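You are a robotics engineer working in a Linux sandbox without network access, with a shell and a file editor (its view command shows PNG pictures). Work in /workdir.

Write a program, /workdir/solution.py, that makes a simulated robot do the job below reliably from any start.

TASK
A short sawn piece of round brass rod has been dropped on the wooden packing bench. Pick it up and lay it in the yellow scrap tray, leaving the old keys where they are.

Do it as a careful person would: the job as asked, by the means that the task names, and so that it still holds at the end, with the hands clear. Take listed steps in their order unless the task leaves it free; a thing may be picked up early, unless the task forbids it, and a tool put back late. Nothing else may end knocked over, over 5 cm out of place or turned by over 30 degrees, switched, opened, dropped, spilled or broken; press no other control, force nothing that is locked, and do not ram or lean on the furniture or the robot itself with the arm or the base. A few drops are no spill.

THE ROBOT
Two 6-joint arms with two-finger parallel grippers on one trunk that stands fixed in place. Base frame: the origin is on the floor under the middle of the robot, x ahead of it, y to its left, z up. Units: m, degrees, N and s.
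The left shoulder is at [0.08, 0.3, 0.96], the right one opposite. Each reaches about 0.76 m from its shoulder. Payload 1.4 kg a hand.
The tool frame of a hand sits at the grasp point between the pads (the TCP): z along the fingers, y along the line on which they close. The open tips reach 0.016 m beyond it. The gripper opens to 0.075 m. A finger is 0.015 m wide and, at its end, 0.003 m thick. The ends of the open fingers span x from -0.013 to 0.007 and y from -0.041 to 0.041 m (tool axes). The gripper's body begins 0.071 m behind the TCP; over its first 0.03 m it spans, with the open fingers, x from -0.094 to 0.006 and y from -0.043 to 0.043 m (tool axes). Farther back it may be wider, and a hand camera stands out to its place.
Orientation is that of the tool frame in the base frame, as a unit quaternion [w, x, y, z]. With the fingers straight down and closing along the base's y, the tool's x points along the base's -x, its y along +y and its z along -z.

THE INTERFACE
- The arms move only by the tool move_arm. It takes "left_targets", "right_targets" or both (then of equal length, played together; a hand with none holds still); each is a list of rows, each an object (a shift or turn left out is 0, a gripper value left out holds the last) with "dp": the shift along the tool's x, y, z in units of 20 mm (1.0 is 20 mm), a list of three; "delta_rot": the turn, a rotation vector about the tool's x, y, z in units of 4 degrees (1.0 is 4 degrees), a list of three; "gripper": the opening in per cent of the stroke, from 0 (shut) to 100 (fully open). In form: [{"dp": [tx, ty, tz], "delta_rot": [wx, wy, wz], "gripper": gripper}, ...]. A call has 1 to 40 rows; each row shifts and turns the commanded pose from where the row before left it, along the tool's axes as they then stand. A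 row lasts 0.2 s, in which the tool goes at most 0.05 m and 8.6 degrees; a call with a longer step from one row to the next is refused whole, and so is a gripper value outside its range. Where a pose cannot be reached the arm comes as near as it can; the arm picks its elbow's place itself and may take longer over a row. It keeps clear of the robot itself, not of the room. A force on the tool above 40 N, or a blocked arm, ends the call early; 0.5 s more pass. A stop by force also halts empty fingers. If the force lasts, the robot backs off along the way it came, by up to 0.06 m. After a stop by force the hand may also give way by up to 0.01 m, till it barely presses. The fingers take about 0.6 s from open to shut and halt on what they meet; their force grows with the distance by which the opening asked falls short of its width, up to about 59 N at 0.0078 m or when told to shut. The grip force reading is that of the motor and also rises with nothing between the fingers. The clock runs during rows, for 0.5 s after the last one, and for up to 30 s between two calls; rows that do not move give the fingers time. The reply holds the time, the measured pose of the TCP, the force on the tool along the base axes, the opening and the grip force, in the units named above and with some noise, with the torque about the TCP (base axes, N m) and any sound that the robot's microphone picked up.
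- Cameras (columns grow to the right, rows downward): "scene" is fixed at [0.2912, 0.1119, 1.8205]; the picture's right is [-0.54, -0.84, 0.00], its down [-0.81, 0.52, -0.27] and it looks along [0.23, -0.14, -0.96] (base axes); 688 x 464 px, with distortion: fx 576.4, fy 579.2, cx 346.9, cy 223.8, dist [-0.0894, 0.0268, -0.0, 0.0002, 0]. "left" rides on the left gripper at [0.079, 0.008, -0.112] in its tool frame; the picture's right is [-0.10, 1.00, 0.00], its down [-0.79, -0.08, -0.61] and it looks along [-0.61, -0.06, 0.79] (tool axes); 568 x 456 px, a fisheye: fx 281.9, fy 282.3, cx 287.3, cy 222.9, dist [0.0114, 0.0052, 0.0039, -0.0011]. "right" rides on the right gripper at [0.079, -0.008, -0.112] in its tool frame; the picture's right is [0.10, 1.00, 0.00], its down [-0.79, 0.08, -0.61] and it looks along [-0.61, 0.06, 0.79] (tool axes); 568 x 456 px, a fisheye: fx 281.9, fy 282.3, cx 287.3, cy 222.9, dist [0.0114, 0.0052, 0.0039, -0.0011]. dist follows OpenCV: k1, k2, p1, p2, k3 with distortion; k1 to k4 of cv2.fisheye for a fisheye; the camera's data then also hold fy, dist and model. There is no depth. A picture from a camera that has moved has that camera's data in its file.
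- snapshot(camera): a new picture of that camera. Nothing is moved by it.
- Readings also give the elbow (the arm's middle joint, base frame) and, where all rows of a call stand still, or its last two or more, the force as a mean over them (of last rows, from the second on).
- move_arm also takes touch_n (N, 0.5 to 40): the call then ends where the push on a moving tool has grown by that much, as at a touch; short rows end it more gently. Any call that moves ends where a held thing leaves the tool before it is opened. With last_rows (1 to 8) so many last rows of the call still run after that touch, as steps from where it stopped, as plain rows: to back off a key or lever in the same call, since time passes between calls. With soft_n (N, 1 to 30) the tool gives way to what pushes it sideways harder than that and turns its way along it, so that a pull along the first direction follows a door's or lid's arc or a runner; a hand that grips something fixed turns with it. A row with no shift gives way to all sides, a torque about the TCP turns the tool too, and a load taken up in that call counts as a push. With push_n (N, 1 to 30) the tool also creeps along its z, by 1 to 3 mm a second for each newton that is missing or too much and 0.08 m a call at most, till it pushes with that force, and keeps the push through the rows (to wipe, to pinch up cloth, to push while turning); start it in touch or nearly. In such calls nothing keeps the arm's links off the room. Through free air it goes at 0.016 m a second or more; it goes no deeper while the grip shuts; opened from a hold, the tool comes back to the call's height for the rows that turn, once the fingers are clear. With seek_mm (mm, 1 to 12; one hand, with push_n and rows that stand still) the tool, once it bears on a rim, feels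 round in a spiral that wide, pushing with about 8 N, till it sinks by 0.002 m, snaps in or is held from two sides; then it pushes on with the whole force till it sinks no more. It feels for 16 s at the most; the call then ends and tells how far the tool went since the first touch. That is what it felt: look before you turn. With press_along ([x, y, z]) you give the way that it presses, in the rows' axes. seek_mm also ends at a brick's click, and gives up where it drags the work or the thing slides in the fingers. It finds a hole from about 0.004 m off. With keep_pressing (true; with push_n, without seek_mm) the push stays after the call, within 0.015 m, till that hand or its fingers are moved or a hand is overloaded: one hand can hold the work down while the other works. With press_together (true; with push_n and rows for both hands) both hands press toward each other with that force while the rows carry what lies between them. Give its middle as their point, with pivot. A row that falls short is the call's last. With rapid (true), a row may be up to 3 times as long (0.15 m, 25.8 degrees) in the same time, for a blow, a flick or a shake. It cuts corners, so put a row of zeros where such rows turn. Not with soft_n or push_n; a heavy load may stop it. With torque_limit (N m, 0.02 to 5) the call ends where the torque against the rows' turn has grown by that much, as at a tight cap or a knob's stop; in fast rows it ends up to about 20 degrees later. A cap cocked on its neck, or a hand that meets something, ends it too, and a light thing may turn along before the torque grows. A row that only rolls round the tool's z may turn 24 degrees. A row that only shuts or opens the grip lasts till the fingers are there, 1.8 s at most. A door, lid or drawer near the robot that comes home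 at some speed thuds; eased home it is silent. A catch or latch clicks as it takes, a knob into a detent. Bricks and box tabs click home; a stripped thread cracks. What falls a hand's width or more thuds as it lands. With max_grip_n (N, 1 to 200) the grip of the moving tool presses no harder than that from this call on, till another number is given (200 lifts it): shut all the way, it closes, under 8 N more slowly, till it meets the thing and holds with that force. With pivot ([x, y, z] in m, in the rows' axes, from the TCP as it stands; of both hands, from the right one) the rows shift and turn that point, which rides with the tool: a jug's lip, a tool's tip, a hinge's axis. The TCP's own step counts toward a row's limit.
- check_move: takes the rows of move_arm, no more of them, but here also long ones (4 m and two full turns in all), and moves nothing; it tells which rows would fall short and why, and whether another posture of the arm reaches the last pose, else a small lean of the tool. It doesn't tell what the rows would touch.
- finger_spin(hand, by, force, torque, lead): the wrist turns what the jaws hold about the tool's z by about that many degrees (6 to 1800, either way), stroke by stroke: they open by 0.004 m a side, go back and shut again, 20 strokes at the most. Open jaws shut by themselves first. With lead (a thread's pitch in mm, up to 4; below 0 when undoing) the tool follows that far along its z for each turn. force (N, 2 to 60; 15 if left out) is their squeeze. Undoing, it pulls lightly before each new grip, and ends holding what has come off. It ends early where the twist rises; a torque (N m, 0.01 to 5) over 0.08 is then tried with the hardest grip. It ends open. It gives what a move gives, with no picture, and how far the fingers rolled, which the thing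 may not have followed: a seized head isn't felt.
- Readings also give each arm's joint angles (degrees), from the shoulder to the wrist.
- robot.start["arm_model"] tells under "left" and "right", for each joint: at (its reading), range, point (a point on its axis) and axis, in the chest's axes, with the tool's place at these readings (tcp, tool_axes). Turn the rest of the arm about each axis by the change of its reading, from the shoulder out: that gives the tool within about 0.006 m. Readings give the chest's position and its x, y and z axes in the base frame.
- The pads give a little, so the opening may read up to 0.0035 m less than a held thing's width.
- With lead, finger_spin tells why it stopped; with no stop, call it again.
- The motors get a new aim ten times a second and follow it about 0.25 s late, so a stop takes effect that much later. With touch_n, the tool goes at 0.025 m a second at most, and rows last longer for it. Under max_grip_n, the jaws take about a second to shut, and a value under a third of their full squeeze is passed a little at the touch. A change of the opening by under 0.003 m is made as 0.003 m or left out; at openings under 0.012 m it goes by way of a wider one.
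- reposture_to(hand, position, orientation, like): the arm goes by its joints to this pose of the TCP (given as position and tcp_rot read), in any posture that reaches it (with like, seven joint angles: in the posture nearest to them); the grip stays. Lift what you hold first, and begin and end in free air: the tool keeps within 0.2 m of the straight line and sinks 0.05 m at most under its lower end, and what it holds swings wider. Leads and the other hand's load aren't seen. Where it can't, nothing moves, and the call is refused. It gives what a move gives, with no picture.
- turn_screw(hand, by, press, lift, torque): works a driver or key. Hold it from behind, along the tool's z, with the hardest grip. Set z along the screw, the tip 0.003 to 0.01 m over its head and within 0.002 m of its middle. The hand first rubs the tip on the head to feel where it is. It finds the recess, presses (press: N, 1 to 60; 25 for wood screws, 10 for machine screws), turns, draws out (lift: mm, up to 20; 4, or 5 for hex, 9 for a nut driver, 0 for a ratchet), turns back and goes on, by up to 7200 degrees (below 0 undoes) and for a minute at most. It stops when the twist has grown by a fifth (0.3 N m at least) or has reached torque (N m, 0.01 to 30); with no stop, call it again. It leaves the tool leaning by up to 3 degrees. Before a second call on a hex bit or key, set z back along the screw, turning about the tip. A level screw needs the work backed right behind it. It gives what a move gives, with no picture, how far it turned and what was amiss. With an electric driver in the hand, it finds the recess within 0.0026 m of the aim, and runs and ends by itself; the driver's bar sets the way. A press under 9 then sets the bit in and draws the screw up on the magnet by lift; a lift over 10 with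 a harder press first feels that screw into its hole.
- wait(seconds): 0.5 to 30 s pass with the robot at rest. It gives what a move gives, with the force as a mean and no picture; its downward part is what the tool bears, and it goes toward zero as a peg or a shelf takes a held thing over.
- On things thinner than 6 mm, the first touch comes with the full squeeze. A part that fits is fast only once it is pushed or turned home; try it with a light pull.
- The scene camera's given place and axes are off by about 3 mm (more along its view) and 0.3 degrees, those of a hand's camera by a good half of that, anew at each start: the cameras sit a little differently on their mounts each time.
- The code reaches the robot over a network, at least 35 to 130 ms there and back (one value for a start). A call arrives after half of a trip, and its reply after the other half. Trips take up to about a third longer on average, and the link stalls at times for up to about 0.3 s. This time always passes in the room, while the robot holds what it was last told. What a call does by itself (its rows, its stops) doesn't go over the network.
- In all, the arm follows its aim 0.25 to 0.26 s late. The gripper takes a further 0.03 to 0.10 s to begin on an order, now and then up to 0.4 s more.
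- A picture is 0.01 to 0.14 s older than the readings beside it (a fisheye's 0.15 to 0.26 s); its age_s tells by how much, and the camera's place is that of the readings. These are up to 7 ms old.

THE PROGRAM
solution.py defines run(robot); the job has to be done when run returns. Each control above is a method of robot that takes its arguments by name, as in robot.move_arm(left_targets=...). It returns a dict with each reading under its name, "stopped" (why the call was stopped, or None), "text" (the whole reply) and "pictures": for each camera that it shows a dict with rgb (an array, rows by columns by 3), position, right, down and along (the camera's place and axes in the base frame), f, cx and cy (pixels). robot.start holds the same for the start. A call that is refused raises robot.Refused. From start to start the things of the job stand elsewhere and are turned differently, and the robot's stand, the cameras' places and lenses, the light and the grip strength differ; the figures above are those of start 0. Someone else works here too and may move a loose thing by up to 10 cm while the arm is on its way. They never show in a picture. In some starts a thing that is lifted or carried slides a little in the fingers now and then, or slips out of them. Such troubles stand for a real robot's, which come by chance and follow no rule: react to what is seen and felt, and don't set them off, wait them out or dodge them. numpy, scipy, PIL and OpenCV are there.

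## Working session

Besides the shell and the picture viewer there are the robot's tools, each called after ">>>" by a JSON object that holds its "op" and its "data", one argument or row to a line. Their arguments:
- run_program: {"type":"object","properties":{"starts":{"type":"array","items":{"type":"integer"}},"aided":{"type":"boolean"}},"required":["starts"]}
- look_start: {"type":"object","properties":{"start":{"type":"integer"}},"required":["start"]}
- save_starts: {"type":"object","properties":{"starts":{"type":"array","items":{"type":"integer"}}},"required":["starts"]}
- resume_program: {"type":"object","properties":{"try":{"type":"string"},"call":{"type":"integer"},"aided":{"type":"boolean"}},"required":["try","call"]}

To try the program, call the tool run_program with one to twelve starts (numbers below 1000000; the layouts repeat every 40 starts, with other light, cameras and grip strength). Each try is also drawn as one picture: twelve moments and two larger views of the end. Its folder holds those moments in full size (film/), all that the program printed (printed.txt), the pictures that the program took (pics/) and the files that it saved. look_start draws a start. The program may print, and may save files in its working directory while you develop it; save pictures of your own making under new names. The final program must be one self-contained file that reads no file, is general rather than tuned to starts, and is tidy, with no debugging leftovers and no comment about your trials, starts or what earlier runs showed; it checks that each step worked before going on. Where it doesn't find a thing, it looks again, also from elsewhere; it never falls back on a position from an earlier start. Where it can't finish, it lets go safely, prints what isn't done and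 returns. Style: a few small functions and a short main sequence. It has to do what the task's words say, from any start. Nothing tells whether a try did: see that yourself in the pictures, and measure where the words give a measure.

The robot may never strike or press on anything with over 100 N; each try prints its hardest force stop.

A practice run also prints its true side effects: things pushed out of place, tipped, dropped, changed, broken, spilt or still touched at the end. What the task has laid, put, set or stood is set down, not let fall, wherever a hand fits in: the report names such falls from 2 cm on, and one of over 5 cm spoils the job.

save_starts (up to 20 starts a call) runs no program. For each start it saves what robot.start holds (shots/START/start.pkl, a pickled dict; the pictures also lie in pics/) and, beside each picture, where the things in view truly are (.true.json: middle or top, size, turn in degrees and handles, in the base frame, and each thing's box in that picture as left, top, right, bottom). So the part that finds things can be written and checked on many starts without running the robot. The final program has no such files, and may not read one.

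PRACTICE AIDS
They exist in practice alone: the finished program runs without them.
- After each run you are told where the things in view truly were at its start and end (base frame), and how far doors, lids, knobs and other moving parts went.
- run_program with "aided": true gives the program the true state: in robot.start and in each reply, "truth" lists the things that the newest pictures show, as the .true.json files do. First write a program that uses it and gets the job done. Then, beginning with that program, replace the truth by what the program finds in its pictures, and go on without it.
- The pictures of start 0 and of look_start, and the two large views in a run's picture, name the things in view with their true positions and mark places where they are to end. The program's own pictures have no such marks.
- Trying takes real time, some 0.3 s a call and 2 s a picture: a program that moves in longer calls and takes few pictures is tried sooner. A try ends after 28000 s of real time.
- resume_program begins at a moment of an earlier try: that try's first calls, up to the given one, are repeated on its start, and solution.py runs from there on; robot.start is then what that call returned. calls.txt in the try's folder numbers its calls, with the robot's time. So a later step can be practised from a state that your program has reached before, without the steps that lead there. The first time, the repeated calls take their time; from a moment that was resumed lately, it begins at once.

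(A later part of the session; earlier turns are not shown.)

>>> {"op": "run_program", "data": {
  "starts": [2088,2089,2090,2091,2092,2093,2094,2095,2096,2097,2098,2099]
}}

```text
start 2088: the program ran to its end; ended at 50 s after 27 calls; force stops 0; side effects: none; picture: runs/049_start2088/film.png
truly, at the start (base frame, m): plug follower middle [0.625, 0.103, 0.886], turned -170.0 degrees; brass scrap tray top [0.591, -0.023, 0.883], turned -97.0 degrees; polishing cloth middle [0.6, 0.501, 0.881], its own corners [[0.448, 0.577, 0.881], [0.449, 0.573, 0.883], [0.749, 0.573, 0.883], [0.749, 0.574, 0.881]], 52% lying open; shop rag middle [0.652, -0.501, 0.881], its own corners [[0.5, -0.385, 0.881], [0.533, -0.643, 0.881], [0.794, -0.613, 0.881], [0.762, -0.356, 0.883]], 100% lying open; brass scrap tray middle [0.591, -0.023, 0.895], turned -97.0 degrees; old key middle [0.77, -0.299, 0.881], turned -76.0 degrees; old key middle [0.82, -0.279, 0.881], turned -65.0 degrees; old key middle [0.818, 0.281, 0.881], turned -100.0 degrees
truly, at the end (base frame, m): plug follower middle [0.624, -0.028, 0.889], turned 82.0 degrees; brass scrap tray top [0.601, -0.029, 0.883], turned -98.0 degrees; polishing cloth middle [0.6, 0.501, 0.881], its own corners [[0.448, 0.577, 0.881], [0.449, 0.573, 0.883], [0.749, 0.573, 0.883], [0.749, 0.574, 0.881]], 52% lying open; shop rag middle [0.652, -0.501, 0.881], its own corners [[0.5, -0.385, 0.881], [0.533, -0.643, 0.881], [0.794, -0.613, 0.881], [0.762, -0.356, 0.883]], 100% lying open; brass scrap tray middle [0.601, -0.029, 0.895], turned -98.0 degrees
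Done: the rod lies in the yellow tray.

start 2089: the program ran to its end; ended at 75 s after 39 calls; force stops 0; side effects: none; picture: runs/049_start2089/film.png
truly, at the start (base frame, m): plug follower middle [0.67, 0.088, 0.886], turned 70.0 degrees; brass scrap tray top [0.543, -0.031, 0.883], turned -134.0 degrees; shop rag middle [0.652, -0.451, 0.881], its own corners [[0.5, -0.335, 0.881], [0.533, -0.593, 0.881], [0.794, -0.563, 0.881], [0.762, -0.306, 0.883]], 100% lying open; brass scrap tray middle [0.543, -0.031, 0.895], turned -134.0 degrees; polishing cloth middle [0.6, 0.551, 0.881], its own corners [[0.448, 0.627, 0.881], [0.449, 0.623, 0.883], [0.749, 0.623, 0.883], [0.749, 0.624, 0.881]], 52% lying open; old key middle [0.77, 0.29, 0.881], turned -100.0 degrees; old key middle [0.77, -0.249, 0.881], turned -76.0 degrees; old key middle [0.82, 0.31, 0.881], turned -108.0 degrees; old key middle [0.82, -0.229, 0.881], turned -65.0 degrees
truly, at the end (base frame, m): plug follower middle [0.577, -0.017, 0.889], turned -126.0 degrees; brass scrap tray top [0.549, -0.032, 0.883], turned -134.0 degrees; brass scrap tray middle [0.549, -0.032, 0.895], turned -134.0 degrees; shop rag middle [0.652, -0.451, 0.881], its own corners [[0.5, -0.335, 0.881], [0.533, -0.593, 0.881], [0.794, -0.563, 0.881], [0.762, -0.306, 0.883]], 100% lying open; polishing cloth middle [0.6, 0.551, 0.881], its own corners [[0.448, 0.627, 0.881], [0.449, 0.623, 0.883], [0.749, 0.623, 0.883], [0.749, 0.624, 0.881]], 52% lying open
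Done: the rod lies in the yellow tray.

start 2090: the program ran to its end; ended at 115 s after 63 calls; force stops 0; side effects: none; picture: runs/049_start2090/film.png
truly, at the start (base frame, m): plug follower middle [0.586, 0.167, 0.886], turned -170.0 degrees; brass scrap tray top [0.554, -0.116, 0.883], turned -144.0 degrees; brass scrap tray middle [0.554, -0.116, 0.895], turned -144.0 degrees; polishing cloth middle [0.6, 0.501, 0.881], its own corners [[0.448, 0.577, 0.881], [0.449, 0.573, 0.883], [0.749, 0.573, 0.883], [0.749, 0.574, 0.881]], 52% lying open; shop rag middle [0.652, -0.501, 0.881], its own corners [[0.5, -0.385, 0.881], [0.533, -0.643, 0.881], [0.794, -0.613, 0.881], [0.762, -0.356, 0.883]], 100% lying open; old key middle [0.77, -0.299, 0.881], turned -76.0 degrees; old key middle [0.77, 0.366, 0.881], turned -100.0 degrees; old key middle [0.82, -0.279, 0.881], turned -65.0 degrees; old key middle [0.82, 0.386, 0.881], turned -108.0 degrees
truly, at the end (base frame, m): plug follower middle [0.564, -0.124, 0.889], turned -146.0 degrees; brass scrap tray top [0.555, -0.116, 0.883], turned -144.0 degrees; brass scrap tray middle [0.555, -0.116, 0.895], turned -144.0 degrees; polishing cloth middle [0.6, 0.501, 0.881], its own corners [[0.448, 0.577, 0.881], [0.449, 0.573, 0.883], [0.749, 0.573, 0.883], [0.749, 0.574, 0.881]], 52% lying open; shop rag middle [0.652, -0.501, 0.881], its own corners [[0.5, -0.385, 0.881], [0.533, -0.643, 0.881], [0.794, -0.613, 0.881], [0.762, -0.356, 0.883]], 100% lying open
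Setback: a move of the right arm ended early (stopped in row 7 (right hand): the held thing left the tool; the commanded pose is now the measured one).
Done: the rod lies in the yellow tray.

start 2091: the program ran to its end; ended at 79 s after 41 calls; force stops 0; side effects: none; picture: runs/049_start2091/film.png
truly, at the start (base frame, m): plug follower middle [0.518, 0.107, 0.886], turned 148.0 degrees; brass scrap tray top [0.574, -0.144, 0.883], turned 152.0 degrees; brass scrap tray middle [0.574, -0.144, 0.895], turned 152.0 degrees; shop rag middle [0.652, -0.451, 0.881], its own corners [[0.5, -0.335, 0.881], [0.533, -0.593, 0.881], [0.794, -0.563, 0.881], [0.762, -0.306, 0.883]], 100% lying open; old key middle [0.707, 0.331, 0.881], turned -100.0 degrees; polishing cloth middle [0.6, 0.551, 0.881], its own corners [[0.448, 0.627, 0.881], [0.449, 0.623, 0.883], [0.749, 0.623, 0.883], [0.749, 0.624, 0.881]], 52% lying open; old key middle [0.757, 0.351, 0.881], turned -108.0 degrees; old key middle [0.77, -0.249, 0.881], turned -76.0 degrees; old key middle [0.82, -0.229, 0.881], turned -65.0 degrees
truly, at the end (base frame, m): plug follower middle [0.583, -0.149, 0.889], turned 151.0 degrees; brass scrap tray top [0.58, -0.144, 0.883], turned 152.0 degrees; brass scrap tray middle [0.58, -0.144, 0.895], turned 152.0 degrees; shop rag middle [0.652, -0.451, 0.881], its own corners [[0.5, -0.335, 0.881], [0.533, -0.593, 0.881], [0.794, -0.563, 0.881], [0.762, -0.306, 0.883]], 100% lying open; polishing cloth middle [0.6, 0.551, 0.881], its own corners [[0.448, 0.627, 0.881], [0.449, 0.623, 0.883], [0.749, 0.623, 0.883], [0.749, 0.624, 0.881]], 52% lying open; old key middle [0.707, 0.331, 0.881], turned -100.0 degrees
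Setback: the right hand missed the rod or caught something else with it.
Done: the rod lies in the yellow tray.

start 2092: the program ran to its end; ended at 51 s after 27 calls; force stops 0; side effects: none; picture: runs/049_start2092/film.png
truly, at the start (base frame, m): plug follower middle [0.635, 0.178, 0.886], turned -20.0 degrees; brass scrap tray top [0.521, 0.054, 0.883], turned -104.0 degrees; brass scrap tray middle [0.521, 0.054, 0.895], turned -104.0 degrees; shop rag middle [0.652, -0.451, 0.881], its own corners [[0.5, -0.335, 0.881], [0.533, -0.593, 0.881], [0.794, -0.563, 0.881], [0.762, -0.306, 0.883]], 100% lying open; old key middle [0.717, 0.331, 0.881], turned -100.0 degrees; polishing cloth middle [0.6, 0.551, 0.881], its own corners [[0.448, 0.627, 0.881], [0.449, 0.623, 0.883], [0.749, 0.623, 0.883], [0.749, 0.624, 0.881]], 52% lying open; old key middle [0.767, 0.351, 0.881], turned -108.0 degrees; old key middle [0.77, -0.249, 0.881], turned -76.0 degrees; old key middle [0.82, -0.229, 0.881], turned -65.0 degrees
truly, at the end (base frame, m): plug follower middle [0.543, 0.057, 0.889], turned -114.0 degrees; brass scrap tray top [0.518, 0.055, 0.883], turned -104.0 degrees; brass scrap tray middle [0.518, 0.055, 0.895], turned -104.0 degrees; shop rag middle [0.652, -0.451, 0.881], its own corners [[0.5, -0.335, 0.881], [0.533, -0.593, 0.881], [0.794, -0.563, 0.881], [0.762, -0.306, 0.883]], 100% lying open; polishing cloth middle [0.6, 0.551, 0.881], its own corners [[0.448, 0.627, 0.881], [0.449, 0.623, 0.883], [0.749, 0.623, 0.883], [0.749, 0.624, 0.881]], 52% lying open; old key middle [0.717, 0.331, 0.881], turned -100.0 degrees
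Done: the rod lies in the yellow tray.

start 2093: the program ran to its end; ended at 79 s after 44 calls; force stops 0; side effects: none; picture: runs/049_start2093/film.png
truly, at the start (base frame, m): plug follower middle [0.743, 0.163, 0.886], turned -169.0 degrees; brass scrap tray top [0.646, -0.083, 0.883], turned -16.0 degrees; shop rag middle [0.702, -0.401, 0.881], its own corners [[0.55, -0.285, 0.881], [0.583, -0.543, 0.881], [0.844, -0.513, 0.881], [0.812, -0.256, 0.883]], 100% lying open; brass scrap tray middle [0.646, -0.083, 0.895], turned -16.0 degrees; polishing cloth middle [0.65, 0.601, 0.881], its own corners [[0.498, 0.677, 0.881], [0.499, 0.673, 0.883], [0.799, 0.673, 0.883], [0.799, 0.674, 0.881]], 52% lying open; old key middle [0.82, -0.199, 0.881], turned -76.0 degrees
truly, at the end (base frame, m): plug follower middle [0.658, -0.088, 0.889], turned -155.0 degrees; brass scrap tray top [0.642, -0.08, 0.883], turned -16.0 degrees; brass scrap tray middle [0.642, -0.08, 0.895], turned -16.0 degrees; shop rag middle [0.702, -0.401, 0.881], its own corners [[0.55, -0.285, 0.881], [0.583, -0.543, 0.881], [0.844, -0.513, 0.881], [0.812, -0.256, 0.883]], 100% lying open
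Setback: the left hand missed the rod or caught something else with it.
Done: the rod lies in the yellow tray.

start 2094: the program ran to its end; ended at 54 s after 29 calls; force stops 0; side effects: none; picture: runs/049_start2094/film.png
truly, at the start (base frame, m): plug follower middle [0.614, 0.21, 0.886], turned -151.0 degrees; brass scrap tray top [0.648, -0.063, 0.883], turned 87.0 degrees; shop rag middle [0.652, -0.401, 0.881], its own corners [[0.5, -0.285, 0.881], [0.533, -0.543, 0.881], [0.794, -0.513, 0.881], [0.762, -0.256, 0.883]], 100% lying open; brass scrap tray middle [0.648, -0.063, 0.895], turned 87.0 degrees; polishing cloth middle [0.6, 0.601, 0.881], its own corners [[0.448, 0.677, 0.881], [0.449, 0.673, 0.883], [0.749, 0.673, 0.883], [0.749, 0.674, 0.881]], 52% lying open; old key middle [0.77, -0.199, 0.881], turned -76.0 degrees; old key middle [0.82, -0.179, 0.881], turned -65.0 degrees
truly, at the end (base frame, m): plug follower middle [0.665, -0.069, 0.889], turned 100.0 degrees; brass scrap tray top [0.643, -0.06, 0.883], turned 88.0 degrees; shop rag middle [0.652, -0.401, 0.881], its own corners [[0.5, -0.285, 0.881], [0.533, -0.543, 0.881], [0.794, -0.513, 0.881], [0.762, -0.256, 0.883]], 100% lying open; brass scrap tray middle [0.643, -0.06, 0.895], turned 88.0 degrees; polishing cloth middle [0.6, 0.601, 0.881], its own corners [[0.448, 0.677, 0.881], [0.449, 0.673, 0.883], [0.749, 0.673, 0.883], [0.749, 0.674, 0.881]], 52% lying open
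Done: the rod lies in the yellow tray.

start 2095: the program ran to its end; ended at 50 s after 27 calls; force stops 0; side effects: none; picture: runs/049_start2095/film.png
truly, at the start (base frame, m): plug follower middle [0.645, 0.218, 0.886], turned 121.0 degrees; brass scrap tray top [0.653, -0.055, 0.883], turned -62.0 degrees; shop rag middle [0.652, -0.451, 0.881], its own corners [[0.5, -0.335, 0.881], [0.533, -0.593, 0.881], [0.794, -0.563, 0.881], [0.762, -0.306, 0.883]], 100% lying open; polishing cloth middle [0.6, 0.551, 0.881], its own corners [[0.448, 0.627, 0.881], [0.449, 0.623, 0.883], [0.749, 0.623, 0.883], [0.749, 0.624, 0.881]], 52% lying open; brass scrap tray middle [0.653, -0.055, 0.895], turned -62.0 degrees; old key middle [0.77, -0.249, 0.881], turned -76.0 degrees; old key middle [0.805, 0.331, 0.881], turned -100.0 degrees; old key middle [0.82, -0.229, 0.881], turned -65.0 degrees
truly, at the end (base frame, m): plug follower middle [0.678, -0.038, 0.889], turned 114.0 degrees; brass scrap tray top [0.652, -0.057, 0.883], turned -62.0 degrees; shop rag middle [0.652, -0.451, 0.881], its own corners [[0.5, -0.335, 0.881], [0.533, -0.593, 0.881], [0.794, -0.563, 0.881], [0.762, -0.306, 0.883]], 100% lying open; polishing cloth middle [0.6, 0.551, 0.881], its own corners [[0.448, 0.627, 0.881], [0.449, 0.623, 0.883], [0.749, 0.623, 0.883], [0.749, 0.624, 0.881]], 52% lying open; brass scrap tray middle [0.652, -0.057, 0.895], turned -62.0 degrees
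Done: the rod lies in the yellow tray.

start 2096: the program ran to its end; ended at 77 s after 41 calls; force stops 0; side effects: none; picture: runs/049_start2096/film.png
truly, at the start (base frame, m): plug follower middle [0.49, 0.07, 0.886], turned -9.0 degrees; brass scrap tray top [0.569, -0.168, 0.883], turned 116.0 degrees; brass scrap tray middle [0.569, -0.168, 0.895], turned 116.0 degrees; polishing cloth middle [0.6, 0.501, 0.881], its own corners [[0.448, 0.577, 0.881], [0.449, 0.573, 0.883], [0.749, 0.573, 0.883], [0.749, 0.574, 0.881]], 52% lying open; shop rag middle [0.652, -0.501, 0.881], its own corners [[0.5, -0.385, 0.881], [0.533, -0.643, 0.881], [0.794, -0.613, 0.881], [0.762, -0.356, 0.883]], 100% lying open; old key middle [0.77, -0.299, 0.881], turned -76.0 degrees; old key middle [0.77, 0.334, 0.881], turned -100.0 degrees; old key middle [0.82, -0.279, 0.881], turned -65.0 degrees; old key middle [0.82, 0.354, 0.881], turned -108.0 degrees
truly, at the end (base frame, m): plug follower middle [0.578, -0.161, 0.889], turned -72.0 degrees; brass scrap tray top [0.566, -0.169, 0.883], turned 116.0 degrees; brass scrap tray middle [0.566, -0.169, 0.895], turned 116.0 degrees; polishing cloth middle [0.6, 0.501, 0.881], its own corners [[0.448, 0.577, 0.881], [0.449, 0.573, 0.883], [0.749, 0.573, 0.883], [0.749, 0.574, 0.881]], 52% lying open; shop rag middle [0.652, -0.501, 0.881], its own corners [[0.5, -0.385, 0.881], [0.533, -0.643, 0.881], [0.794, -0.613, 0.881], [0.762, -0.356, 0.883]], 100% lying open
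Setback: the right hand missed the rod or caught something else with it.
Done: the rod lies in the yellow tray.

start 2097: the program ran to its end; ended at 48 s after 28 calls; force stops 0; side effects: none; picture: runs/049_start2097/film.png
truly, at the start (base frame, m): plug follower middle [0.693, 0.179, 0.886], turned 101.0 degrees; brass scrap tray top [0.578, -0.006, 0.883], turned -38.0 degrees; shop rag middle [0.652, -0.451, 0.881], its own corners [[0.5, -0.335, 0.881], [0.533, -0.593, 0.881], [0.794, -0.563, 0.881], [0.762, -0.306, 0.883]], 100% lying open; polishing cloth middle [0.6, 0.551, 0.881], its own corners [[0.448, 0.627, 0.881], [0.449, 0.623, 0.883], [0.749, 0.623, 0.883], [0.749, 0.624, 0.881]], 52% lying open; old key middle [0.738, 0.331, 0.881], turned -100.0 degrees; brass scrap tray middle [0.578, -0.006, 0.895], turned -38.0 degrees; old key middle [0.77, -0.249, 0.881], turned -76.0 degrees; old key middle [0.788, 0.351, 0.881], turned -108.0 degrees; old key middle [0.82, -0.229, 0.881], turned -65.0 degrees
truly, at the end (base frame, m): plug follower middle [0.593, -0.01, 0.889], turned 144.0 degrees; brass scrap tray top [0.575, -0.008, 0.883], turned -38.0 degrees; shop rag middle [0.652, -0.451, 0.881], its own corners [[0.5, -0.335, 0.881], [0.533, -0.593, 0.881], [0.794, -0.563, 0.881], [0.762, -0.306, 0.883]], 100% lying open; polishing cloth middle [0.6, 0.551, 0.881], its own corners [[0.448, 0.627, 0.881], [0.449, 0.623, 0.883], [0.749, 0.623, 0.883], [0.749, 0.624, 0.881]], 52% lying open; brass scrap tray middle [0.575, -0.008, 0.895], turned -38.0 degrees; old key middle [0.738, 0.331, 0.881], turned -100.0 degrees
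Done: the rod lies in the yellow tray.

start 2098: the program ran to its end; ended at 90 s after 50 calls; force stops 0; side effects: none; picture: runs/049_start2098/film.png
truly, at the start (base frame, m): plug follower middle [0.654, 0.113, 0.886], turned -159.0 degrees; brass scrap tray top [0.651, -0.093, 0.883], turned 116.0 degrees; shop rag middle [0.652, -0.451, 0.881], its own corners [[0.5, -0.335, 0.881], [0.533, -0.593, 0.881], [0.794, -0.563, 0.881], [0.762, -0.306, 0.883]], 100% lying open; brass scrap tray middle [0.651, -0.093, 0.895], turned 116.0 degrees; polishing cloth middle [0.6, 0.551, 0.881], its own corners [[0.448, 0.627, 0.881], [0.449, 0.623, 0.883], [0.749, 0.623, 0.883], [0.749, 0.624, 0.881]], 52% lying open; old key middle [0.77, -0.249, 0.881], turned -76.0 degrees; old key middle [0.82, -0.229, 0.881], turned -65.0 degrees
truly, at the end (base frame, m): plug follower middle [0.645, -0.081, 0.889], turned -151.0 degrees; brass scrap tray top [0.651, -0.093, 0.883], turned 116.0 degrees; shop rag middle [0.652, -0.451, 0.881], its own corners [[0.5, -0.335, 0.881], [0.533, -0.593, 0.881], [0.794, -0.563, 0.881], [0.762, -0.306, 0.883]], 100% lying open; polishing cloth middle [0.6, 0.551, 0.881], its own corners [[0.448, 0.627, 0.881], [0.449, 0.623, 0.883], [0.749, 0.623, 0.883], [0.749, 0.624, 0.881]], 52% lying open; brass scrap tray middle [0.651, -0.093, 0.895], turned 116.0 degrees
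Done: the rod lies in the yellow tray.

start 2099: the program ran to its end; ended at 99 s after 47 calls; force stops 0; side effects: none; picture: runs/049_start2099/film.png
truly, at the start (base frame, m): plug follower middle [0.518, 0.089, 0.886], turned 92.0 degrees; brass scrap tray top [0.644, -0.008, 0.883], turned -145.0 degrees; shop rag middle [0.652, -0.451, 0.881], its own corners [[0.5, -0.335, 0.881], [0.533, -0.593, 0.881], [0.794, -0.563, 0.881], [0.762, -0.306, 0.883]], 100% lying open; old key middle [0.711, 0.331, 0.881], turned -100.0 degrees; polishing cloth middle [0.6, 0.551, 0.881], its own corners [[0.448, 0.627, 0.881], [0.449, 0.623, 0.883], [0.749, 0.623, 0.883], [0.749, 0.624, 0.881]], 52% lying open; old key middle [0.761, 0.351, 0.881], turned -108.0 degrees; old key middle [0.77, -0.249, 0.881], turned -76.0 degrees; brass scrap tray middle [0.644, -0.008, 0.895], turned -145.0 degrees; old key middle [0.82, -0.229, 0.881], turned -65.0 degrees
truly, at the end (base frame, m): plug follower middle [0.65, -0.002, 0.889], turned 37.0 degrees; brass scrap tray top [0.649, -0.006, 0.883], turned -145.0 degrees; shop rag middle [0.652, -0.451, 0.881], its own corners [[0.5, -0.335, 0.881], [0.533, -0.593, 0.881], [0.794, -0.563, 0.881], [0.762, -0.306, 0.883]], 100% lying open; polishing cloth middle [0.6, 0.551, 0.881], its own corners [[0.448, 0.627, 0.881], [0.449, 0.623, 0.883], [0.749, 0.623, 0.883], [0.749, 0.624, 0.881]], 52% lying open; old key middle [0.711, 0.331, 0.881], turned -100.0 degrees; brass scrap tray middle [0.649, -0.006, 0.895], turned -145.0 degrees
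Setback: the rod is no longer where it was.
Setback: a move of the right arm ended early (stopped in row 11 (right hand): the held thing left the tool; the commanded pose is now the measured one).
Done: the rod lies in the yellow tray.
```

```bash
cd /workdir && cmp solution.py dev/final_v4.py && wc -l solution.py && sed -n 1,200p solution.py
```

```text
753 solution.py
"""Pick the brass rod off the bench and lay it in the yellow scrap tray.

Each round looks at the bench and does one thing: it carries the rod to the tray, or to
a clear spot where the other arm can take over, or draws it nearer if it is out of reach,
or nudges the tray aside if the rod has come to lie against it.

A pose is [x, y, z, heading, tilt, lean] in m and degrees. The fingers close across the
heading; tilt swings their tips toward the heading, lean swings them to its left.
"""
from collections import namedtuple

import cv2
import numpy as np
from scipy.interpolate import RegularGridInterpolator
from scipy.spatial.transform import Rotation

BENCH = 0.88                    # height of the bench top
ROD_LENGTH, ROD_RADIUS = 0.08, 0.006
TRAY_SIZE, TRAY_RIM = np.array([0.15, 0.11]), 0.03
STROKE = 0.075                  # the gripper's full opening
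REACH = 0.508                   # shoulder to wrist, with the elbow still a little bent
CARRY, TRAVEL = 0.06, 0.1       # heights at which the rod and an empty hand cross the bench
PRESS = 0.022                   # how far the aim runs ahead of a sinking hand
TOO_HIGH = 0.02                 # a hand that stops this far over its goal rests on something else
YELLOW = 0.15                   # yellowness from which a place is surely not wood
ROUNDS = 20
UP = np.array([0, 0, 1.0, 0, 0, 0])
FINGERS_DOWN = np.diag([-1.0, 1.0, -1.0])
CELL = 0.002                    # pictures are laid flat on a grid of this pitch
GRID = np.stack(np.meshgrid(np.arange(0.1, 0.95, CELL), np.arange(-0.9, 0.9, CELL), indexing="ij"), -1)

Thing = namedtuple("Thing", "xy heading score", defaults=[0])
Scene = namedtuple("Scene", "rod tray room rod_seen", defaults=[True])
Grip = namedtuple("Grip", "cost hand pose offset opening")
Stroke = namedtuple("Stroke", "cost hand pose shift")


class Setback(Exception):
    """A step did not work; the next round begins with a new look."""


class Impasse(Exception):
    """Further rounds would not help."""


# ---------------------------------------------------------------- geometry

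def direction(degrees):
    return np.stack([np.cos(np.radians(degrees)), np.sin(np.radians(degrees))], -1)


def bearing(vector):
    return np.degrees(np.arctan2(vector[..., 1], vector[..., 0]))


def length(vector):
    return np.linalg.norm(vector, axis=-1)


def line_angle(degrees):
    """The same line's angle within -90 to 90 degrees."""
    return (degrees + 90) % 180 - 90


def beyond_outline(thing, xy, size=TRAY_SIZE):
    """How far points lie outside a thing's oblong outline; below 0 inside it."""
    local = (xy - thing.xy) @ direction(thing.heading + np.array([0, 90])).T
    beyond = abs(local) - np.divide(size, 2)
    return np.maximum(beyond[..., 0], beyond[..., 1])


def ends(rod):
    return rod.xy + np.outer([-0.5, 0.5], ROD_LENGTH * direction(rod.heading))


def orientation(pose):
    angles = pose[..., [3, 5, 4]] * [1, 1, -1]
    return Rotation.from_euler("ZXY", angles, degrees=True).as_matrix() @ FINGERS_DOWN


def level(distance, heading):
    """A level shift of a pose."""
    return distance * direction(heading) @ np.eye(2, 6)


def at_height(pose, z):
    return pose + (z - pose[2]) * UP


def combinations(*values):
    return [column.ravel() for column in np.meshgrid(*values, indexing="ij")]


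# ---------------------------------------------------------------- seeing

def top_view(picture, height):
    """The picture laid flat at a height over the bench; NaN where it shows nothing."""
    points = np.dstack([GRID, np.full(GRID.shape[:2], BENCH + height)]) - picture["position"]
    x, y, z = (points @ picture[axis] for axis in ("right", "down", "along"))
    k, off_axis = picture["dist"], np.hypot(x, y) + 1e-9
    if picture["model"] == "fisheye":
        angle = np.arctan2(off_axis, z)
        radius = angle * np.polyval([k[3], k[2], k[1], k[0], 1], angle ** 2)
    else:
        slope = off_axis / z
        radius = slope * np.polyval([k[4], k[1], k[0], 1], slope ** 2)
    column = picture["cx"] + picture["f"] * radius * x / off_axis
    row = picture["cy"] + picture["fy"] * radius * y / off_axis
    rgb = cv2.GaussianBlur(np.float32(picture["rgb"]), (0, 0), 0.7)
    return cv2.remap(rgb, np.float32(column), np.float32(row), cv2.INTER_LINEAR, borderValue=(np.nan,) * 3)


def yellowness(picture, height, focus=None):
    """Map of how much yellower than the bench's wood each place is, whatever the light.

    The wood gives the commonest shade in the yellower half of the work area, or of the area round a focus.
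    """
    _, green, blue = np.log(top_view(picture, height) + 8).transpose(2, 0, 1)
    shade = green - blue
    area = abs(length(GRID) - 0.7) < 0.2 if focus is None else length(GRID - focus) < 0.1
    sample = shade[area & np.isfinite(shade)]
    if not sample.size:
        raise Setback("the camera does not show the bench")
    steps = np.float32(np.percentile(sample, np.arange(45, 101)))
    return shade - steps[(steps[12:] - steps[:-12]).argmin() + 6]


def fine_detail(picture, height):
    """Map of how much each place differs from its close surroundings, in any colour."""
    shades = np.log(top_view(picture, height) + 8)
    return 3 * abs(shades - cv2.GaussianBlur(shades, (0, 0), 1.5)).max(-1)


def shifted(image, offset):
    """A map's value at every place plus an offset."""
    return np.roll(image, tuple(-np.round(offset / CELL).astype(int)), (0, 1))


def find_bar(contrast, allowed, span=ROD_LENGTH, headings=range(0, 180, 5)):
    """The rod-wide ridge that stands out over the whole span (a key is too short), or None."""
    levelled = np.clip(np.nan_to_num(contrast), -0.03, YELLOW)
    without_glints = cv2.morphologyEx(levelled, cv2.MORPH_CLOSE, np.ones((3, 3)))
    smooth = cv2.GaussianBlur(without_glints, (0, 0), 1)
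    best, best_score = None, 0.045
    for heading in headings:
        along, aside = direction(heading), 0.013 * direction(heading + 90)
        ridge = smooth - np.maximum(shifted(smooth, aside), shifted(smooth, -aside))
        piece = sum(shifted(ridge, step * along) for step in (-0.003, 0, 0.003)) / 3
        pieces = [shifted(piece, step * span * along) for step in np.linspace(-0.41, 0.41, 5)]
        score = np.min(pieces, 0) * allowed
        if score.max() > best_score:
            peak = GRID.reshape(-1, 2)[score.argmax()]
            crest = (score > 0.7 * score.max()) & (length(GRID - peak) < span / 2)
            best_score = score.max()
            best = Thing(GRID[crest].mean(0), heading, best_score)
    return best


def find_tray(picture, last=None):
    """The yellow patch with the tray's outline. Given its last place, a hand may hide most of it."""
    yellow = yellowness(picture, TRAY_RIM / 2)
    # What looks like wood counts little against it, since the tray looks the same in a hand's shadow.
    evidence = np.float32((yellow > YELLOW) - 0.3 * (abs(yellow) < 0.07))
    spill = np.float32((yellow > YELLOW) | np.isnan(yellow) & (last is None))
    window = GRID[:121, :121] - GRID[60, 60]
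    best, best_score = None, 0.72 if last is None else -0.1
    for heading in range(0, 180, 3):
        outside = beyond_outline(Thing(0, heading), window)
        inside, around = np.float32(outside < 0.002), np.float32(abs(outside - 0.016) < 0.01)
        score = (cv2.filter2D(evidence, -1, inside) - 2 * cv2.filter2D(spill, -1, around)) / inside.sum()
        if last is not None:
            shift = length(GRID - last.xy)
            score = score - 0.002 * abs(line_angle(heading - last.heading)) - 1.5 * shift - (shift > 0.15)
        if score.max() > best_score:
            best, best_score = Thing(GRID.reshape(-1, 2)[score.argmax()], heading), score.max()
    return best


def seen_through(eye, height, other_height):
    """Where a camera's lines of sight to the grid at one height pass another height."""
    return GRID + (eye[:2] - GRID) * (other_height - height) / (eye[2] - BENCH - height)


def bench_beside(tray, eye):
    """Map of the places that lie outside the tray and that its walls do not hide from a camera."""
    at_rim = seen_through(eye, ROD_RADIUS, TRAY_RIM)
    return np.minimum(beyond_outline(tray, GRID), beyond_outline(tray, at_rim)) > 0.006


def near_large_patch(yellow, margin):
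    """Map of the places on or near a yellow patch that is too large to be the rod."""
    _, patch, sizes, _ = cv2.connectedComponentsWithStats(np.uint8(yellow > YELLOW))
    large = (patch > 0) & (sizes[patch, cv2.CC_STAT_AREA] * CELL ** 2 > 5 * ROD_LENGTH * ROD_RADIUS)
    return cv2.distanceTransform(np.uint8(~large), cv2.DIST_C, 3) * CELL < margin


def find_on_bench(picture, tray=None, allowed=True):
    """A yellowish bar that is not cut off by the view or part of a larger patch. A known tray is left out first."""
    outside = bench_beside(tray, picture["position"]) if tray else True
    yellow = np.where(outside, np.nan_to_num(yellowness(picture, ROD_RADIUS), nan=1), -1)
```

>>> {"op": "run_program", "data": {
  "starts": [2100,2101,2102,2103,2104,2105,2106,2107,2108,2109,2110,2111],
  "aided": false
}}

```text
start 2100: the program ran to its end; ended at 53 s after 28 calls; force stops 0; side effects: none; picture: runs/050_start2100/film.png
truly, at the start (base frame, m): plug follower middle [0.486, 0.156, 0.886], turned -128.0 degrees; brass scrap tray top [0.521, 0.011, 0.883], turned -119.0 degrees; shop rag middle [0.652, -0.401, 0.881], its own corners [[0.5, -0.285, 0.881], [0.533, -0.543, 0.881], [0.794, -0.513, 0.881], [0.762, -0.256, 0.883]], 100% lying open; brass scrap tray middle [0.521, 0.011, 0.895], turned -119.0 degrees; polishing cloth middle [0.6, 0.601, 0.881], its own corners [[0.448, 0.677, 0.881], [0.449, 0.673, 0.883], [0.749, 0.673, 0.883], [0.749, 0.674, 0.881]], 52% lying open; old key middle [0.77, 0.338, 0.881], turned -100.0 degrees; old key middle [0.77, -0.199, 0.881], turned -76.0 degrees; old key middle [0.82, 0.358, 0.881], turned -108.0 degrees; old key middle [0.82, -0.179, 0.881], turned -65.0 degrees
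truly, at the end (base frame, m): plug follower middle [0.533, 0.008, 0.889], turned 69.0 degrees; brass scrap tray top [0.518, 0.011, 0.883], turned -119.0 degrees; shop rag middle [0.652, -0.401, 0.881], its own corners [[0.5, -0.285, 0.881], [0.533, -0.543, 0.881], [0.794, -0.513, 0.881], [0.762, -0.256, 0.883]], 100% lying open; brass scrap tray middle [0.518, 0.011, 0.895], turned -119.0 degrees; polishing cloth middle [0.6, 0.601, 0.881], its own corners [[0.448, 0.677, 0.881], [0.449, 0.673, 0.883], [0.749, 0.673, 0.883], [0.749, 0.674, 0.881]], 52% lying open
Done: the rod lies in the yellow tray.

start 2101: the program ran to its end; ended at 106 s after 54 calls; force stops 0; side effects: none; picture: runs/050_start2101/film.png
truly, at the start (base frame, m): plug follower middle [0.469, 0.593, 0.886], turned -97.0 degrees; brass scrap tray top [0.431, 0.337, 0.883], turned -75.0 degrees; polishing cloth middle [0.035, 0.814, 0.881], its own corners [[-0.127, 0.76, 0.881], [-0.123, 0.757, 0.883], [0.089, 0.97, 0.883], [0.089, 0.971, 0.881]], 52% lying open; brass scrap tray middle [0.431, 0.337, 0.895], turned -75.0 degrees; old key middle [0.357, 0.825, 0.881], turned -55.0 degrees; old key middle [0.379, 0.875, 0.881], turned -63.0 degrees
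truly, at the end (base frame, m): plug follower middle [0.432, 0.33, 0.889], turned 109.0 degrees; brass scrap tray top [0.437, 0.337, 0.883], turned -75.0 degrees; polishing cloth middle [0.035, 0.814, 0.881], its own corners [[-0.127, 0.76, 0.881], [-0.123, 0.757, 0.883], [0.089, 0.97, 0.883], [0.089, 0.971, 0.881]], 52% lying open; brass scrap tray middle [0.437, 0.337, 0.895], turned -75.0 degrees; old key middle [0.357, 0.825, 0.881], turned -55.0 degrees; old key middle [0.379, 0.875, 0.881], turned -63.0 degrees
Setback: a move of the left arm ended early (stopped in row 6 (left hand): the held thing left the tool; the commanded pose is now the measured one).
Setback: a move of the left arm ended early (stopped in row 9 (left hand): the held thing left the tool; the commanded pose is now the measured one).
Done: the rod lies in the yellow tray.

start 2102: the program ran to its end; ended at 111 s after 53 calls; force stops 0; side effects: none; picture: runs/050_start2102/film.png
truly, at the start (base frame, m): plug follower middle [0.494, 0.076, 0.886], turned -69.0 degrees; brass scrap tray top [0.567, -0.063, 0.883], turned 78.0 degrees; brass scrap tray middle [0.567, -0.063, 0.895], turned 78.0 degrees; shop rag middle [0.652, -0.451, 0.881], its own corners [[0.5, -0.335, 0.881], [0.533, -0.593, 0.881], [0.794, -0.563, 0.881], [0.762, -0.306, 0.883]], 100% lying open; polishing cloth middle [0.6, 0.551, 0.881], its own corners [[0.448, 0.627, 0.881], [0.449, 0.623, 0.883], [0.749, 0.623, 0.883], [0.749, 0.624, 0.881]], 52% lying open; old key middle [0.77, -0.249, 0.881], turned -76.0 degrees; old key middle [0.77, 0.252, 0.881], turned -100.0 degrees; old key middle [0.82, 0.272, 0.881], turned -108.0 degrees; old key middle [0.82, -0.229, 0.881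], turned -65.0 degrees
truly, at the end (base frame, m): plug follower middle [0.569, -0.057, 0.889], turned -113.0 degrees; brass scrap tray top [0.567, -0.063, 0.883], turned 78.0 degrees; brass scrap tray middle [0.567, -0.063, 0.895], turned 78.0 degrees; shop rag middle [0.652, -0.451, 0.881], its own corners [[0.5, -0.335, 0.881], [0.533, -0.593, 0.881], [0.794, -0.563, 0.881], [0.762, -0.306, 0.883]], 100% lying open; polishing cloth middle [0.6, 0.551, 0.881], its own corners [[0.448, 0.627, 0.881], [0.449, 0.623, 0.883], [0.749, 0.623, 0.883], [0.749, 0.624, 0.881]], 52% lying open
Setback: a move of the right arm ended early (stopped in row 7 (right hand): the held thing left the tool; the commanded pose is now the measured one).
Setback: a move of the right arm ended early (stopped in row 6 (right hand): the held thing left the tool; the commanded pose is now the measured one).
Done: the rod lies in the yellow tray.

start 2103: the program ran to its end; ended at 51 s after 28 calls; force stops 0; side effects: none; picture: runs/050_start2103/film.png
truly, at the start (base frame, m): plug follower middle [0.645, 0.305, 0.886], turned -81.0 degrees; brass scrap tray top [0.569, 0.014, 0.883], turned -120.0 degrees; shop rag middle [0.652, -0.401, 0.881], its own corners [[0.5, -0.285, 0.881], [0.533, -0.543, 0.881], [0.794, -0.513, 0.881], [0.762, -0.256, 0.883]], 100% lying open; brass scrap tray middle [0.569, 0.014, 0.895], turned -120.0 degrees; polishing cloth middle [0.6, 0.601, 0.881], its own corners [[0.448, 0.677, 0.881], [0.449, 0.673, 0.883], [0.749, 0.673, 0.883], [0.749, 0.674, 0.881]], 52% lying open; old key middle [0.77, -0.199, 0.881], turned -76.0 degrees; old key middle [0.822, 0.381, 0.881], turned -100.0 degrees; old key middle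 [0.82, -0.179, 0.881], turned -65.0 degrees
truly, at the end (base frame, m): plug follower middle [0.59, -0.005, 0.889], turned 65.0 degrees; brass scrap tray top [0.569, 0.014, 0.883], turned -120.0 degrees; shop rag middle [0.652, -0.401, 0.881], its own corners [[0.5, -0.285, 0.881], [0.533, -0.543, 0.881], [0.794, -0.513, 0.881], [0.762, -0.256, 0.883]], 100% lying open; brass scrap tray middle [0.569, 0.014, 0.895], turned -120.0 degrees; polishing cloth middle [0.6, 0.601, 0.881], its own corners [[0.448, 0.677, 0.881], [0.449, 0.673, 0.883], [0.749, 0.673, 0.883], [0.749, 0.674, 0.881]], 52% lying open
Done: the rod lies in the yellow tray.

start 2104: the program ran to its end; ended at 49 s after 27 calls; force stops 0; side effects: none; picture: runs/050_start2104/film.png
truly, at the start (base frame, m): plug follower middle [0.586, 0.24, 0.886], turned -63.0 degrees; brass scrap tray top [0.636, -0.063, 0.883], turned 23.0 degrees; shop rag middle [0.652, -0.451, 0.881], its own corners [[0.5, -0.335, 0.881], [0.533, -0.593, 0.881], [0.794, -0.563, 0.881], [0.762, -0.306, 0.883]], 100% lying open; polishing cloth middle [0.6, 0.551, 0.881], its own corners [[0.448, 0.627, 0.881], [0.449, 0.623, 0.883], [0.749, 0.623, 0.883], [0.749, 0.624, 0.881]], 52% lying open; brass scrap tray middle [0.636, -0.063, 0.895], turned 23.0 degrees; old key middle [0.77, -0.249, 0.881], turned -76.0 degrees; old key middle [0.77, 0.38, 0.881], turned -100.0 degrees; old key middle [0.82, -0.229, 0.881], turned -65.0 degrees; old key middle [0.82, 0.4, 0.881], turned -108.0 degrees
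truly, at the end (base frame, m): plug follower middle [0.654, -0.073, 0.889], turned 24.0 degrees; brass scrap tray top [0.635, -0.061, 0.883], turned 23.0 degrees; shop rag middle [0.652, -0.451, 0.881], its own corners [[0.5, -0.335, 0.881], [0.533, -0.593, 0.881], [0.794, -0.563, 0.881], [0.762, -0.306, 0.883]], 100% lying open; polishing cloth middle [0.6, 0.551, 0.881], its own corners [[0.448, 0.627, 0.881], [0.449, 0.623, 0.883], [0.749, 0.623, 0.883], [0.749, 0.624, 0.881]], 52% lying open; brass scrap tray middle [0.635, -0.061, 0.895], turned 23.0 degrees
Done: the rod lies in the yellow tray.

start 2105: the program ran to its end; ended at 208 s after 107 calls; force stops 0; side effects: none; picture: runs/050_start2105/film.png
truly, at the start (base frame, m): plug follower middle [0.633, 0.135, 0.886], turned -21.0 degrees; brass scrap tray top [0.568, -0.082, 0.883], turned 48.0 degrees; brass scrap tray middle [0.568, -0.082, 0.895], turned 48.0 degrees; shop rag middle [0.702, -0.451, 0.881], its own corners [[0.55, -0.335, 0.881], [0.583, -0.593, 0.881], [0.844, -0.563, 0.881], [0.812, -0.306, 0.883]], 100% lying open; polishing cloth middle [0.65, 0.551, 0.881], its own corners [[0.498, 0.627, 0.881], [0.499, 0.623, 0.883], [0.799, 0.623, 0.883], [0.799, 0.624, 0.881]], 52% lying open; old key middle [0.82, -0.249, 0.881], turned -76.0 degrees; old key middle [0.82, 0.417, 0.881], turned -100.0 degrees
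truly, at the end (base frame, m): plug follower middle [0.539, -0.111, 0.889], turned -42.0 degrees; brass scrap tray top [0.558, -0.096, 0.883], turned 49.0 degrees; brass scrap tray middle [0.558, -0.096, 0.895], turned 49.0 degrees; shop rag middle [0.702, -0.451, 0.881], its own corners [[0.55, -0.335, 0.881], [0.583, -0.593, 0.881], [0.844, -0.563, 0.881], [0.812, -0.306, 0.883]], 100% lying open; polishing cloth middle [0.65, 0.551, 0.881], its own corners [[0.498, 0.627, 0.881], [0.499, 0.623, 0.883], [0.799, 0.623, 0.883], [0.799, 0.624, 0.881]], 52% lying open
Setback: a move of the left arm ended early (stopped in row 10 (left hand): the held thing left the tool; the commanded pose is now the measured one).
Setback: a move of the left arm ended early (stopped in row 9 (left hand): the held thing left the tool; the commanded pose is now the measured one).
Setback: the left hand missed the rod or caught something else with it.
Setback: a move of the left arm ended early (stopped in row 9 (left hand): the held thing left the tool; the commanded pose is now the measured one).
Setback: a move of the left arm ended early (stopped in row 11 (left hand): the held thing left the tool; the commanded pose is now the measured one).
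Done: the rod lies in the yellow tray.

start 2106: the program ran to its end; ended at 54 s after 29 calls; force stops 0; side effects: none; picture: runs/050_start2106/film.png
truly, at the start (base frame, m): plug follower middle [0.508, 0.261, 0.886], turned -153.0 degrees; brass scrap tray top [0.585, -0.075, 0.883], turned 62.0 degrees; shop rag middle [0.652, -0.451, 0.881], its own corners [[0.5, -0.335, 0.881], [0.533, -0.593, 0.881], [0.794, -0.563, 0.881], [0.762, -0.306, 0.883]], 100% lying open; brass scrap tray middle [0.585, -0.075, 0.895], turned 62.0 degrees; old key middle [0.707, 0.331, 0.881], turned -100.0 degrees; polishing cloth middle [0.6, 0.551, 0.881], its own corners [[0.448, 0.627, 0.881], [0.449, 0.623, 0.883], [0.749, 0.623, 0.883], [0.749, 0.624, 0.881]], 52% lying open; old key middle [0.757, 0.351, 0.881], turned -108.0 degrees; old key middle [0.77, -0.249, 0.881], turned -76.0 degrees; old key middle [0.82, -0.229, 0.881], turned -65.0 degrees
truly, at the end (base frame, m): plug follower middle [0.613, -0.064, 0.889], turned 69.0 degrees; brass scrap tray top [0.582, -0.073, 0.883], turned 63.0 degrees; brass scrap tray middle [0.582, -0.073, 0.895], turned 63.0 degrees; shop rag middle [0.652, -0.451, 0.881], its own corners [[0.5, -0.335, 0.881], [0.533, -0.593, 0.881], [0.794, -0.563, 0.881], [0.762, -0.306, 0.883]], 100% lying open; polishing cloth middle [0.6, 0.551, 0.881], its own corners [[0.448, 0.627, 0.881], [0.449, 0.623, 0.883], [0.749, 0.623, 0.883], [0.749, 0.624, 0.881]], 52% lying open; old key middle [0.707, 0.331, 0.881], turned -100.0 degrees
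Done: the rod lies in the yellow tray.

start 2107: the program ran to its end; ended at 76 s after 38 calls; force stops 0; side effects: none; picture: runs/050_start2107/film.png
truly, at the start (base frame, m): plug follower middle [0.669, -0.015, 0.886], turned -136.0 degrees; brass scrap tray top [0.546, -0.133, 0.883], turned 92.0 degrees; brass scrap tray middle [0.546, -0.133, 0.895], turned 92.0 degrees; polishing cloth middle [0.6, 0.501, 0.881], its own corners [[0.448, 0.577, 0.881], [0.449, 0.573, 0.883], [0.749, 0.573, 0.883], [0.749, 0.574, 0.881]], 52% lying open; shop rag middle [0.652, -0.501, 0.881], its own corners [[0.5, -0.385, 0.881], [0.533, -0.643, 0.881], [0.794, -0.613, 0.881], [0.762, -0.356, 0.883]], 100% lying open; old key middle [0.77, -0.299, 0.881], turned -76.0 degrees; old key middle [0.82, -0.279, 0.881], turned -65.0 degrees
truly, at the end (base frame, m): plug follower middle [0.555, -0.131, 0.889], turned -93.0 degrees; brass scrap tray top [0.542, -0.133, 0.883], turned 92.0 degrees; brass scrap tray middle [0.542, -0.133, 0.895], turned 92.0 degrees; polishing cloth middle [0.6, 0.501, 0.881], its own corners [[0.448, 0.577, 0.881], [0.449, 0.573, 0.883], [0.749, 0.573, 0.883], [0.749, 0.574, 0.881]], 52% lying open; shop rag middle [0.652, -0.501, 0.881], its own corners [[0.5, -0.385, 0.881], [0.533, -0.643, 0.881], [0.794, -0.613, 0.881], [0.762, -0.356, 0.883]], 100% lying open
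Done: the rod lies in the yellow tray.

start 2108: the program ran to its end; ended at 74 s after 42 calls; force stops 0; side effects: none; picture: runs/050_start2108/film.png
truly, at the start (base frame, m): plug follower middle [0.68, 0.213, 0.886], turned 148.0 degrees; brass scrap tray top [0.655, 0.041, 0.883], turned -53.0 degrees; shop rag middle [0.652, -0.401, 0.881], its own corners [[0.5, -0.285, 0.881], [0.533, -0.543, 0.881], [0.794, -0.513, 0.881], [0.762, -0.256, 0.883]], 100% lying open; old key middle [0.74, 0.381, 0.881], turned -100.0 degrees; brass scrap tray middle [0.655, 0.041, 0.895], turned -53.0 degrees; polishing cloth middle [0.6, 0.601, 0.881], its own corners [[0.448, 0.677, 0.881], [0.449, 0.673, 0.883], [0.749, 0.673, 0.883], [0.749, 0.674, 0.881]], 52% lying open; old key middle [0.77, -0.199, 0.881], turned -76.0 degrees; old key middle [0.79, 0.401, 0.881], turned -108.0 degrees; old key middle [0.82, -0.179, 0.881], turned -65.0 degrees
truly, at the end (base frame, m): plug follower middle [0.658, 0.044, 0.889], turned 125.0 degrees; brass scrap tray top [0.655, 0.041, 0.883], turned -53.0 degrees; shop rag middle [0.652, -0.401, 0.881], its own corners [[0.5, -0.285, 0.881], [0.533, -0.543, 0.881], [0.794, -0.513, 0.881], [0.762, -0.256, 0.883]], 100% lying open; polishing cloth middle [0.6, 0.601, 0.881], its own corners [[0.448, 0.677, 0.881], [0.449, 0.673, 0.883], [0.749, 0.673, 0.883], [0.749, 0.674, 0.881]], 52% lying open; brass scrap tray middle [0.655, 0.041, 0.895], turned -53.0 degrees; old key middle [0.74, 0.381, 0.881], turned -100.0 degrees
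Setback: the left hand missed the rod or caught something else with it.
Done: the rod lies in the yellow tray.

start 2109: the program ran to its end; ended at 83 s after 44 calls; force stops 0; side effects: none; picture: runs/050_start2109/film.png
truly, at the start (base frame, m): plug follower middle [0.69, 0.045, 0.886], turned 32.0 degrees; brass scrap tray top [0.589, -0.117, 0.883], turned -162.0 degrees; brass scrap tray middle [0.589, -0.117, 0.895], turned -162.0 degrees; polishing cloth middle [0.65, 0.501, 0.881], its own corners [[0.498, 0.577, 0.881], [0.499, 0.573, 0.883], [0.799, 0.573, 0.883], [0.799, 0.574, 0.881]], 52% lying open; shop rag middle [0.702, -0.501, 0.881], its own corners [[0.55, -0.385, 0.881], [0.583, -0.643, 0.881], [0.844, -0.613, 0.881], [0.812, -0.356, 0.883]], 100% lying open; old key middle [0.777, 0.281, 0.881], turned -100.0 degrees; old key middle [0.82, -0.299, 0.881], turned -76.0 degrees; old key middle [0.827, 0.301, 0.881], turned -108.0 degrees
truly, at the end (base frame, m): plug follower middle [0.589, -0.11, 0.889], turned 16.0 degrees; brass scrap tray top [0.59, -0.119, 0.883], turned -161.0 degrees; brass scrap tray middle [0.59, -0.119, 0.895], turned -161.0 degrees; polishing cloth middle [0.65, 0.501, 0.881], its own corners [[0.498, 0.577, 0.881], [0.499, 0.573, 0.883], [0.799, 0.573, 0.883], [0.799, 0.574, 0.881]], 52% lying open; shop rag middle [0.702, -0.501, 0.881], its own corners [[0.55, -0.385, 0.881], [0.583, -0.643, 0.881], [0.844, -0.613, 0.881], [0.812, -0.356, 0.883]], 100% lying open
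Done: the rod lies in the yellow tray.

start 2110: the program ran to its end; ended at 50 s after 32 calls; force stops 0; side effects: none; picture: runs/050_start2110/film.png
truly, at the start (base frame, m): plug follower middle [0.688, 0.126, 0.886], turned 19.0 degrees; brass scrap tray top [0.546, -0.12, 0.883], turned -154.0 degrees; brass scrap tray middle [0.546, -0.12, 0.895], turned -154.0 degrees; polishing cloth middle [0.6, 0.501, 0.881], its own corners [[0.448, 0.577, 0.881], [0.449, 0.573, 0.883], [0.749, 0.573, 0.883], [0.749, 0.574, 0.881]], 52% lying open; shop rag middle [0.652, -0.501, 0.881], its own corners [[0.5, -0.385, 0.881], [0.533, -0.643, 0.881], [0.794, -0.613, 0.881], [0.762, -0.356, 0.883]], 100% lying open; old key middle [0.77, -0.299, 0.881], turned -76.0 degrees; old key middle [0.82, -0.279, 0.881], turned -65.0 degrees
truly, at the end (base frame, m): plug follower middle [0.549, -0.149, 0.889], turned 20.0 degrees; brass scrap tray top [0.546, -0.12, 0.883], turned -155.0 degrees; brass scrap tray middle [0.546, -0.12, 0.895], turned -155.0 degrees; polishing cloth middle [0.6, 0.501, 0.881], its own corners [[0.448, 0.577, 0.881], [0.449, 0.573, 0.883], [0.749, 0.573, 0.883], [0.749, 0.574, 0.881]], 52% lying open; shop rag middle [0.652, -0.501, 0.881], its own corners [[0.5, -0.385, 0.881], [0.533, -0.643, 0.881], [0.794, -0.613, 0.881], [0.762, -0.356, 0.883]], 100% lying open
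Done: the rod lies in the yellow tray.

start 2111: the program ran to its end; ended at 100 s after 53 calls; force stops 0; side effects: none; picture: runs/050_start2111/film.png
truly, at the start (base frame, m): plug follower middle [0.646, 0.083, 0.886], turned 75.0 degrees; brass scrap tray top [0.621, -0.147, 0.883], turned 74.0 degrees; brass scrap tray middle [0.621, -0.147, 0.895], turned 74.0 degrees; shop rag middle [0.702, -0.451, 0.881], its own corners [[0.55, -0.335, 0.881], [0.583, -0.593, 0.881], [0.844, -0.563, 0.881], [0.812, -0.306, 0.883]], 100% lying open; polishing cloth middle [0.65, 0.551, 0.881], its own corners [[0.498, 0.627, 0.881], [0.499, 0.623, 0.883], [0.799, 0.623, 0.883], [0.799, 0.624, 0.881]], 52% lying open; old key middle [0.82, -0.249, 0.881], turned -76.0 degrees
truly, at the end (base frame, m): plug follower middle [0.637, -0.152, 0.889], turned -124.0 degrees; brass scrap tray top [0.621, -0.147, 0.883], turned 74.0 degrees; brass scrap tray middle [0.621, -0.147, 0.895], turned 74.0 degrees; shop rag middle [0.702, -0.451, 0.881], its own corners [[0.55, -0.335, 0.881], [0.583, -0.593, 0.881], [0.844, -0.563, 0.881], [0.812, -0.306, 0.883]], 100% lying open; polishing cloth middle [0.65, 0.551, 0.881], its own corners [[0.498, 0.627, 0.881], [0.499, 0.623, 0.883], [0.799, 0.623, 0.883], [0.799, 0.624, 0.881]], 52% lying open
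Done: the rod lies in the yellow tray.
```

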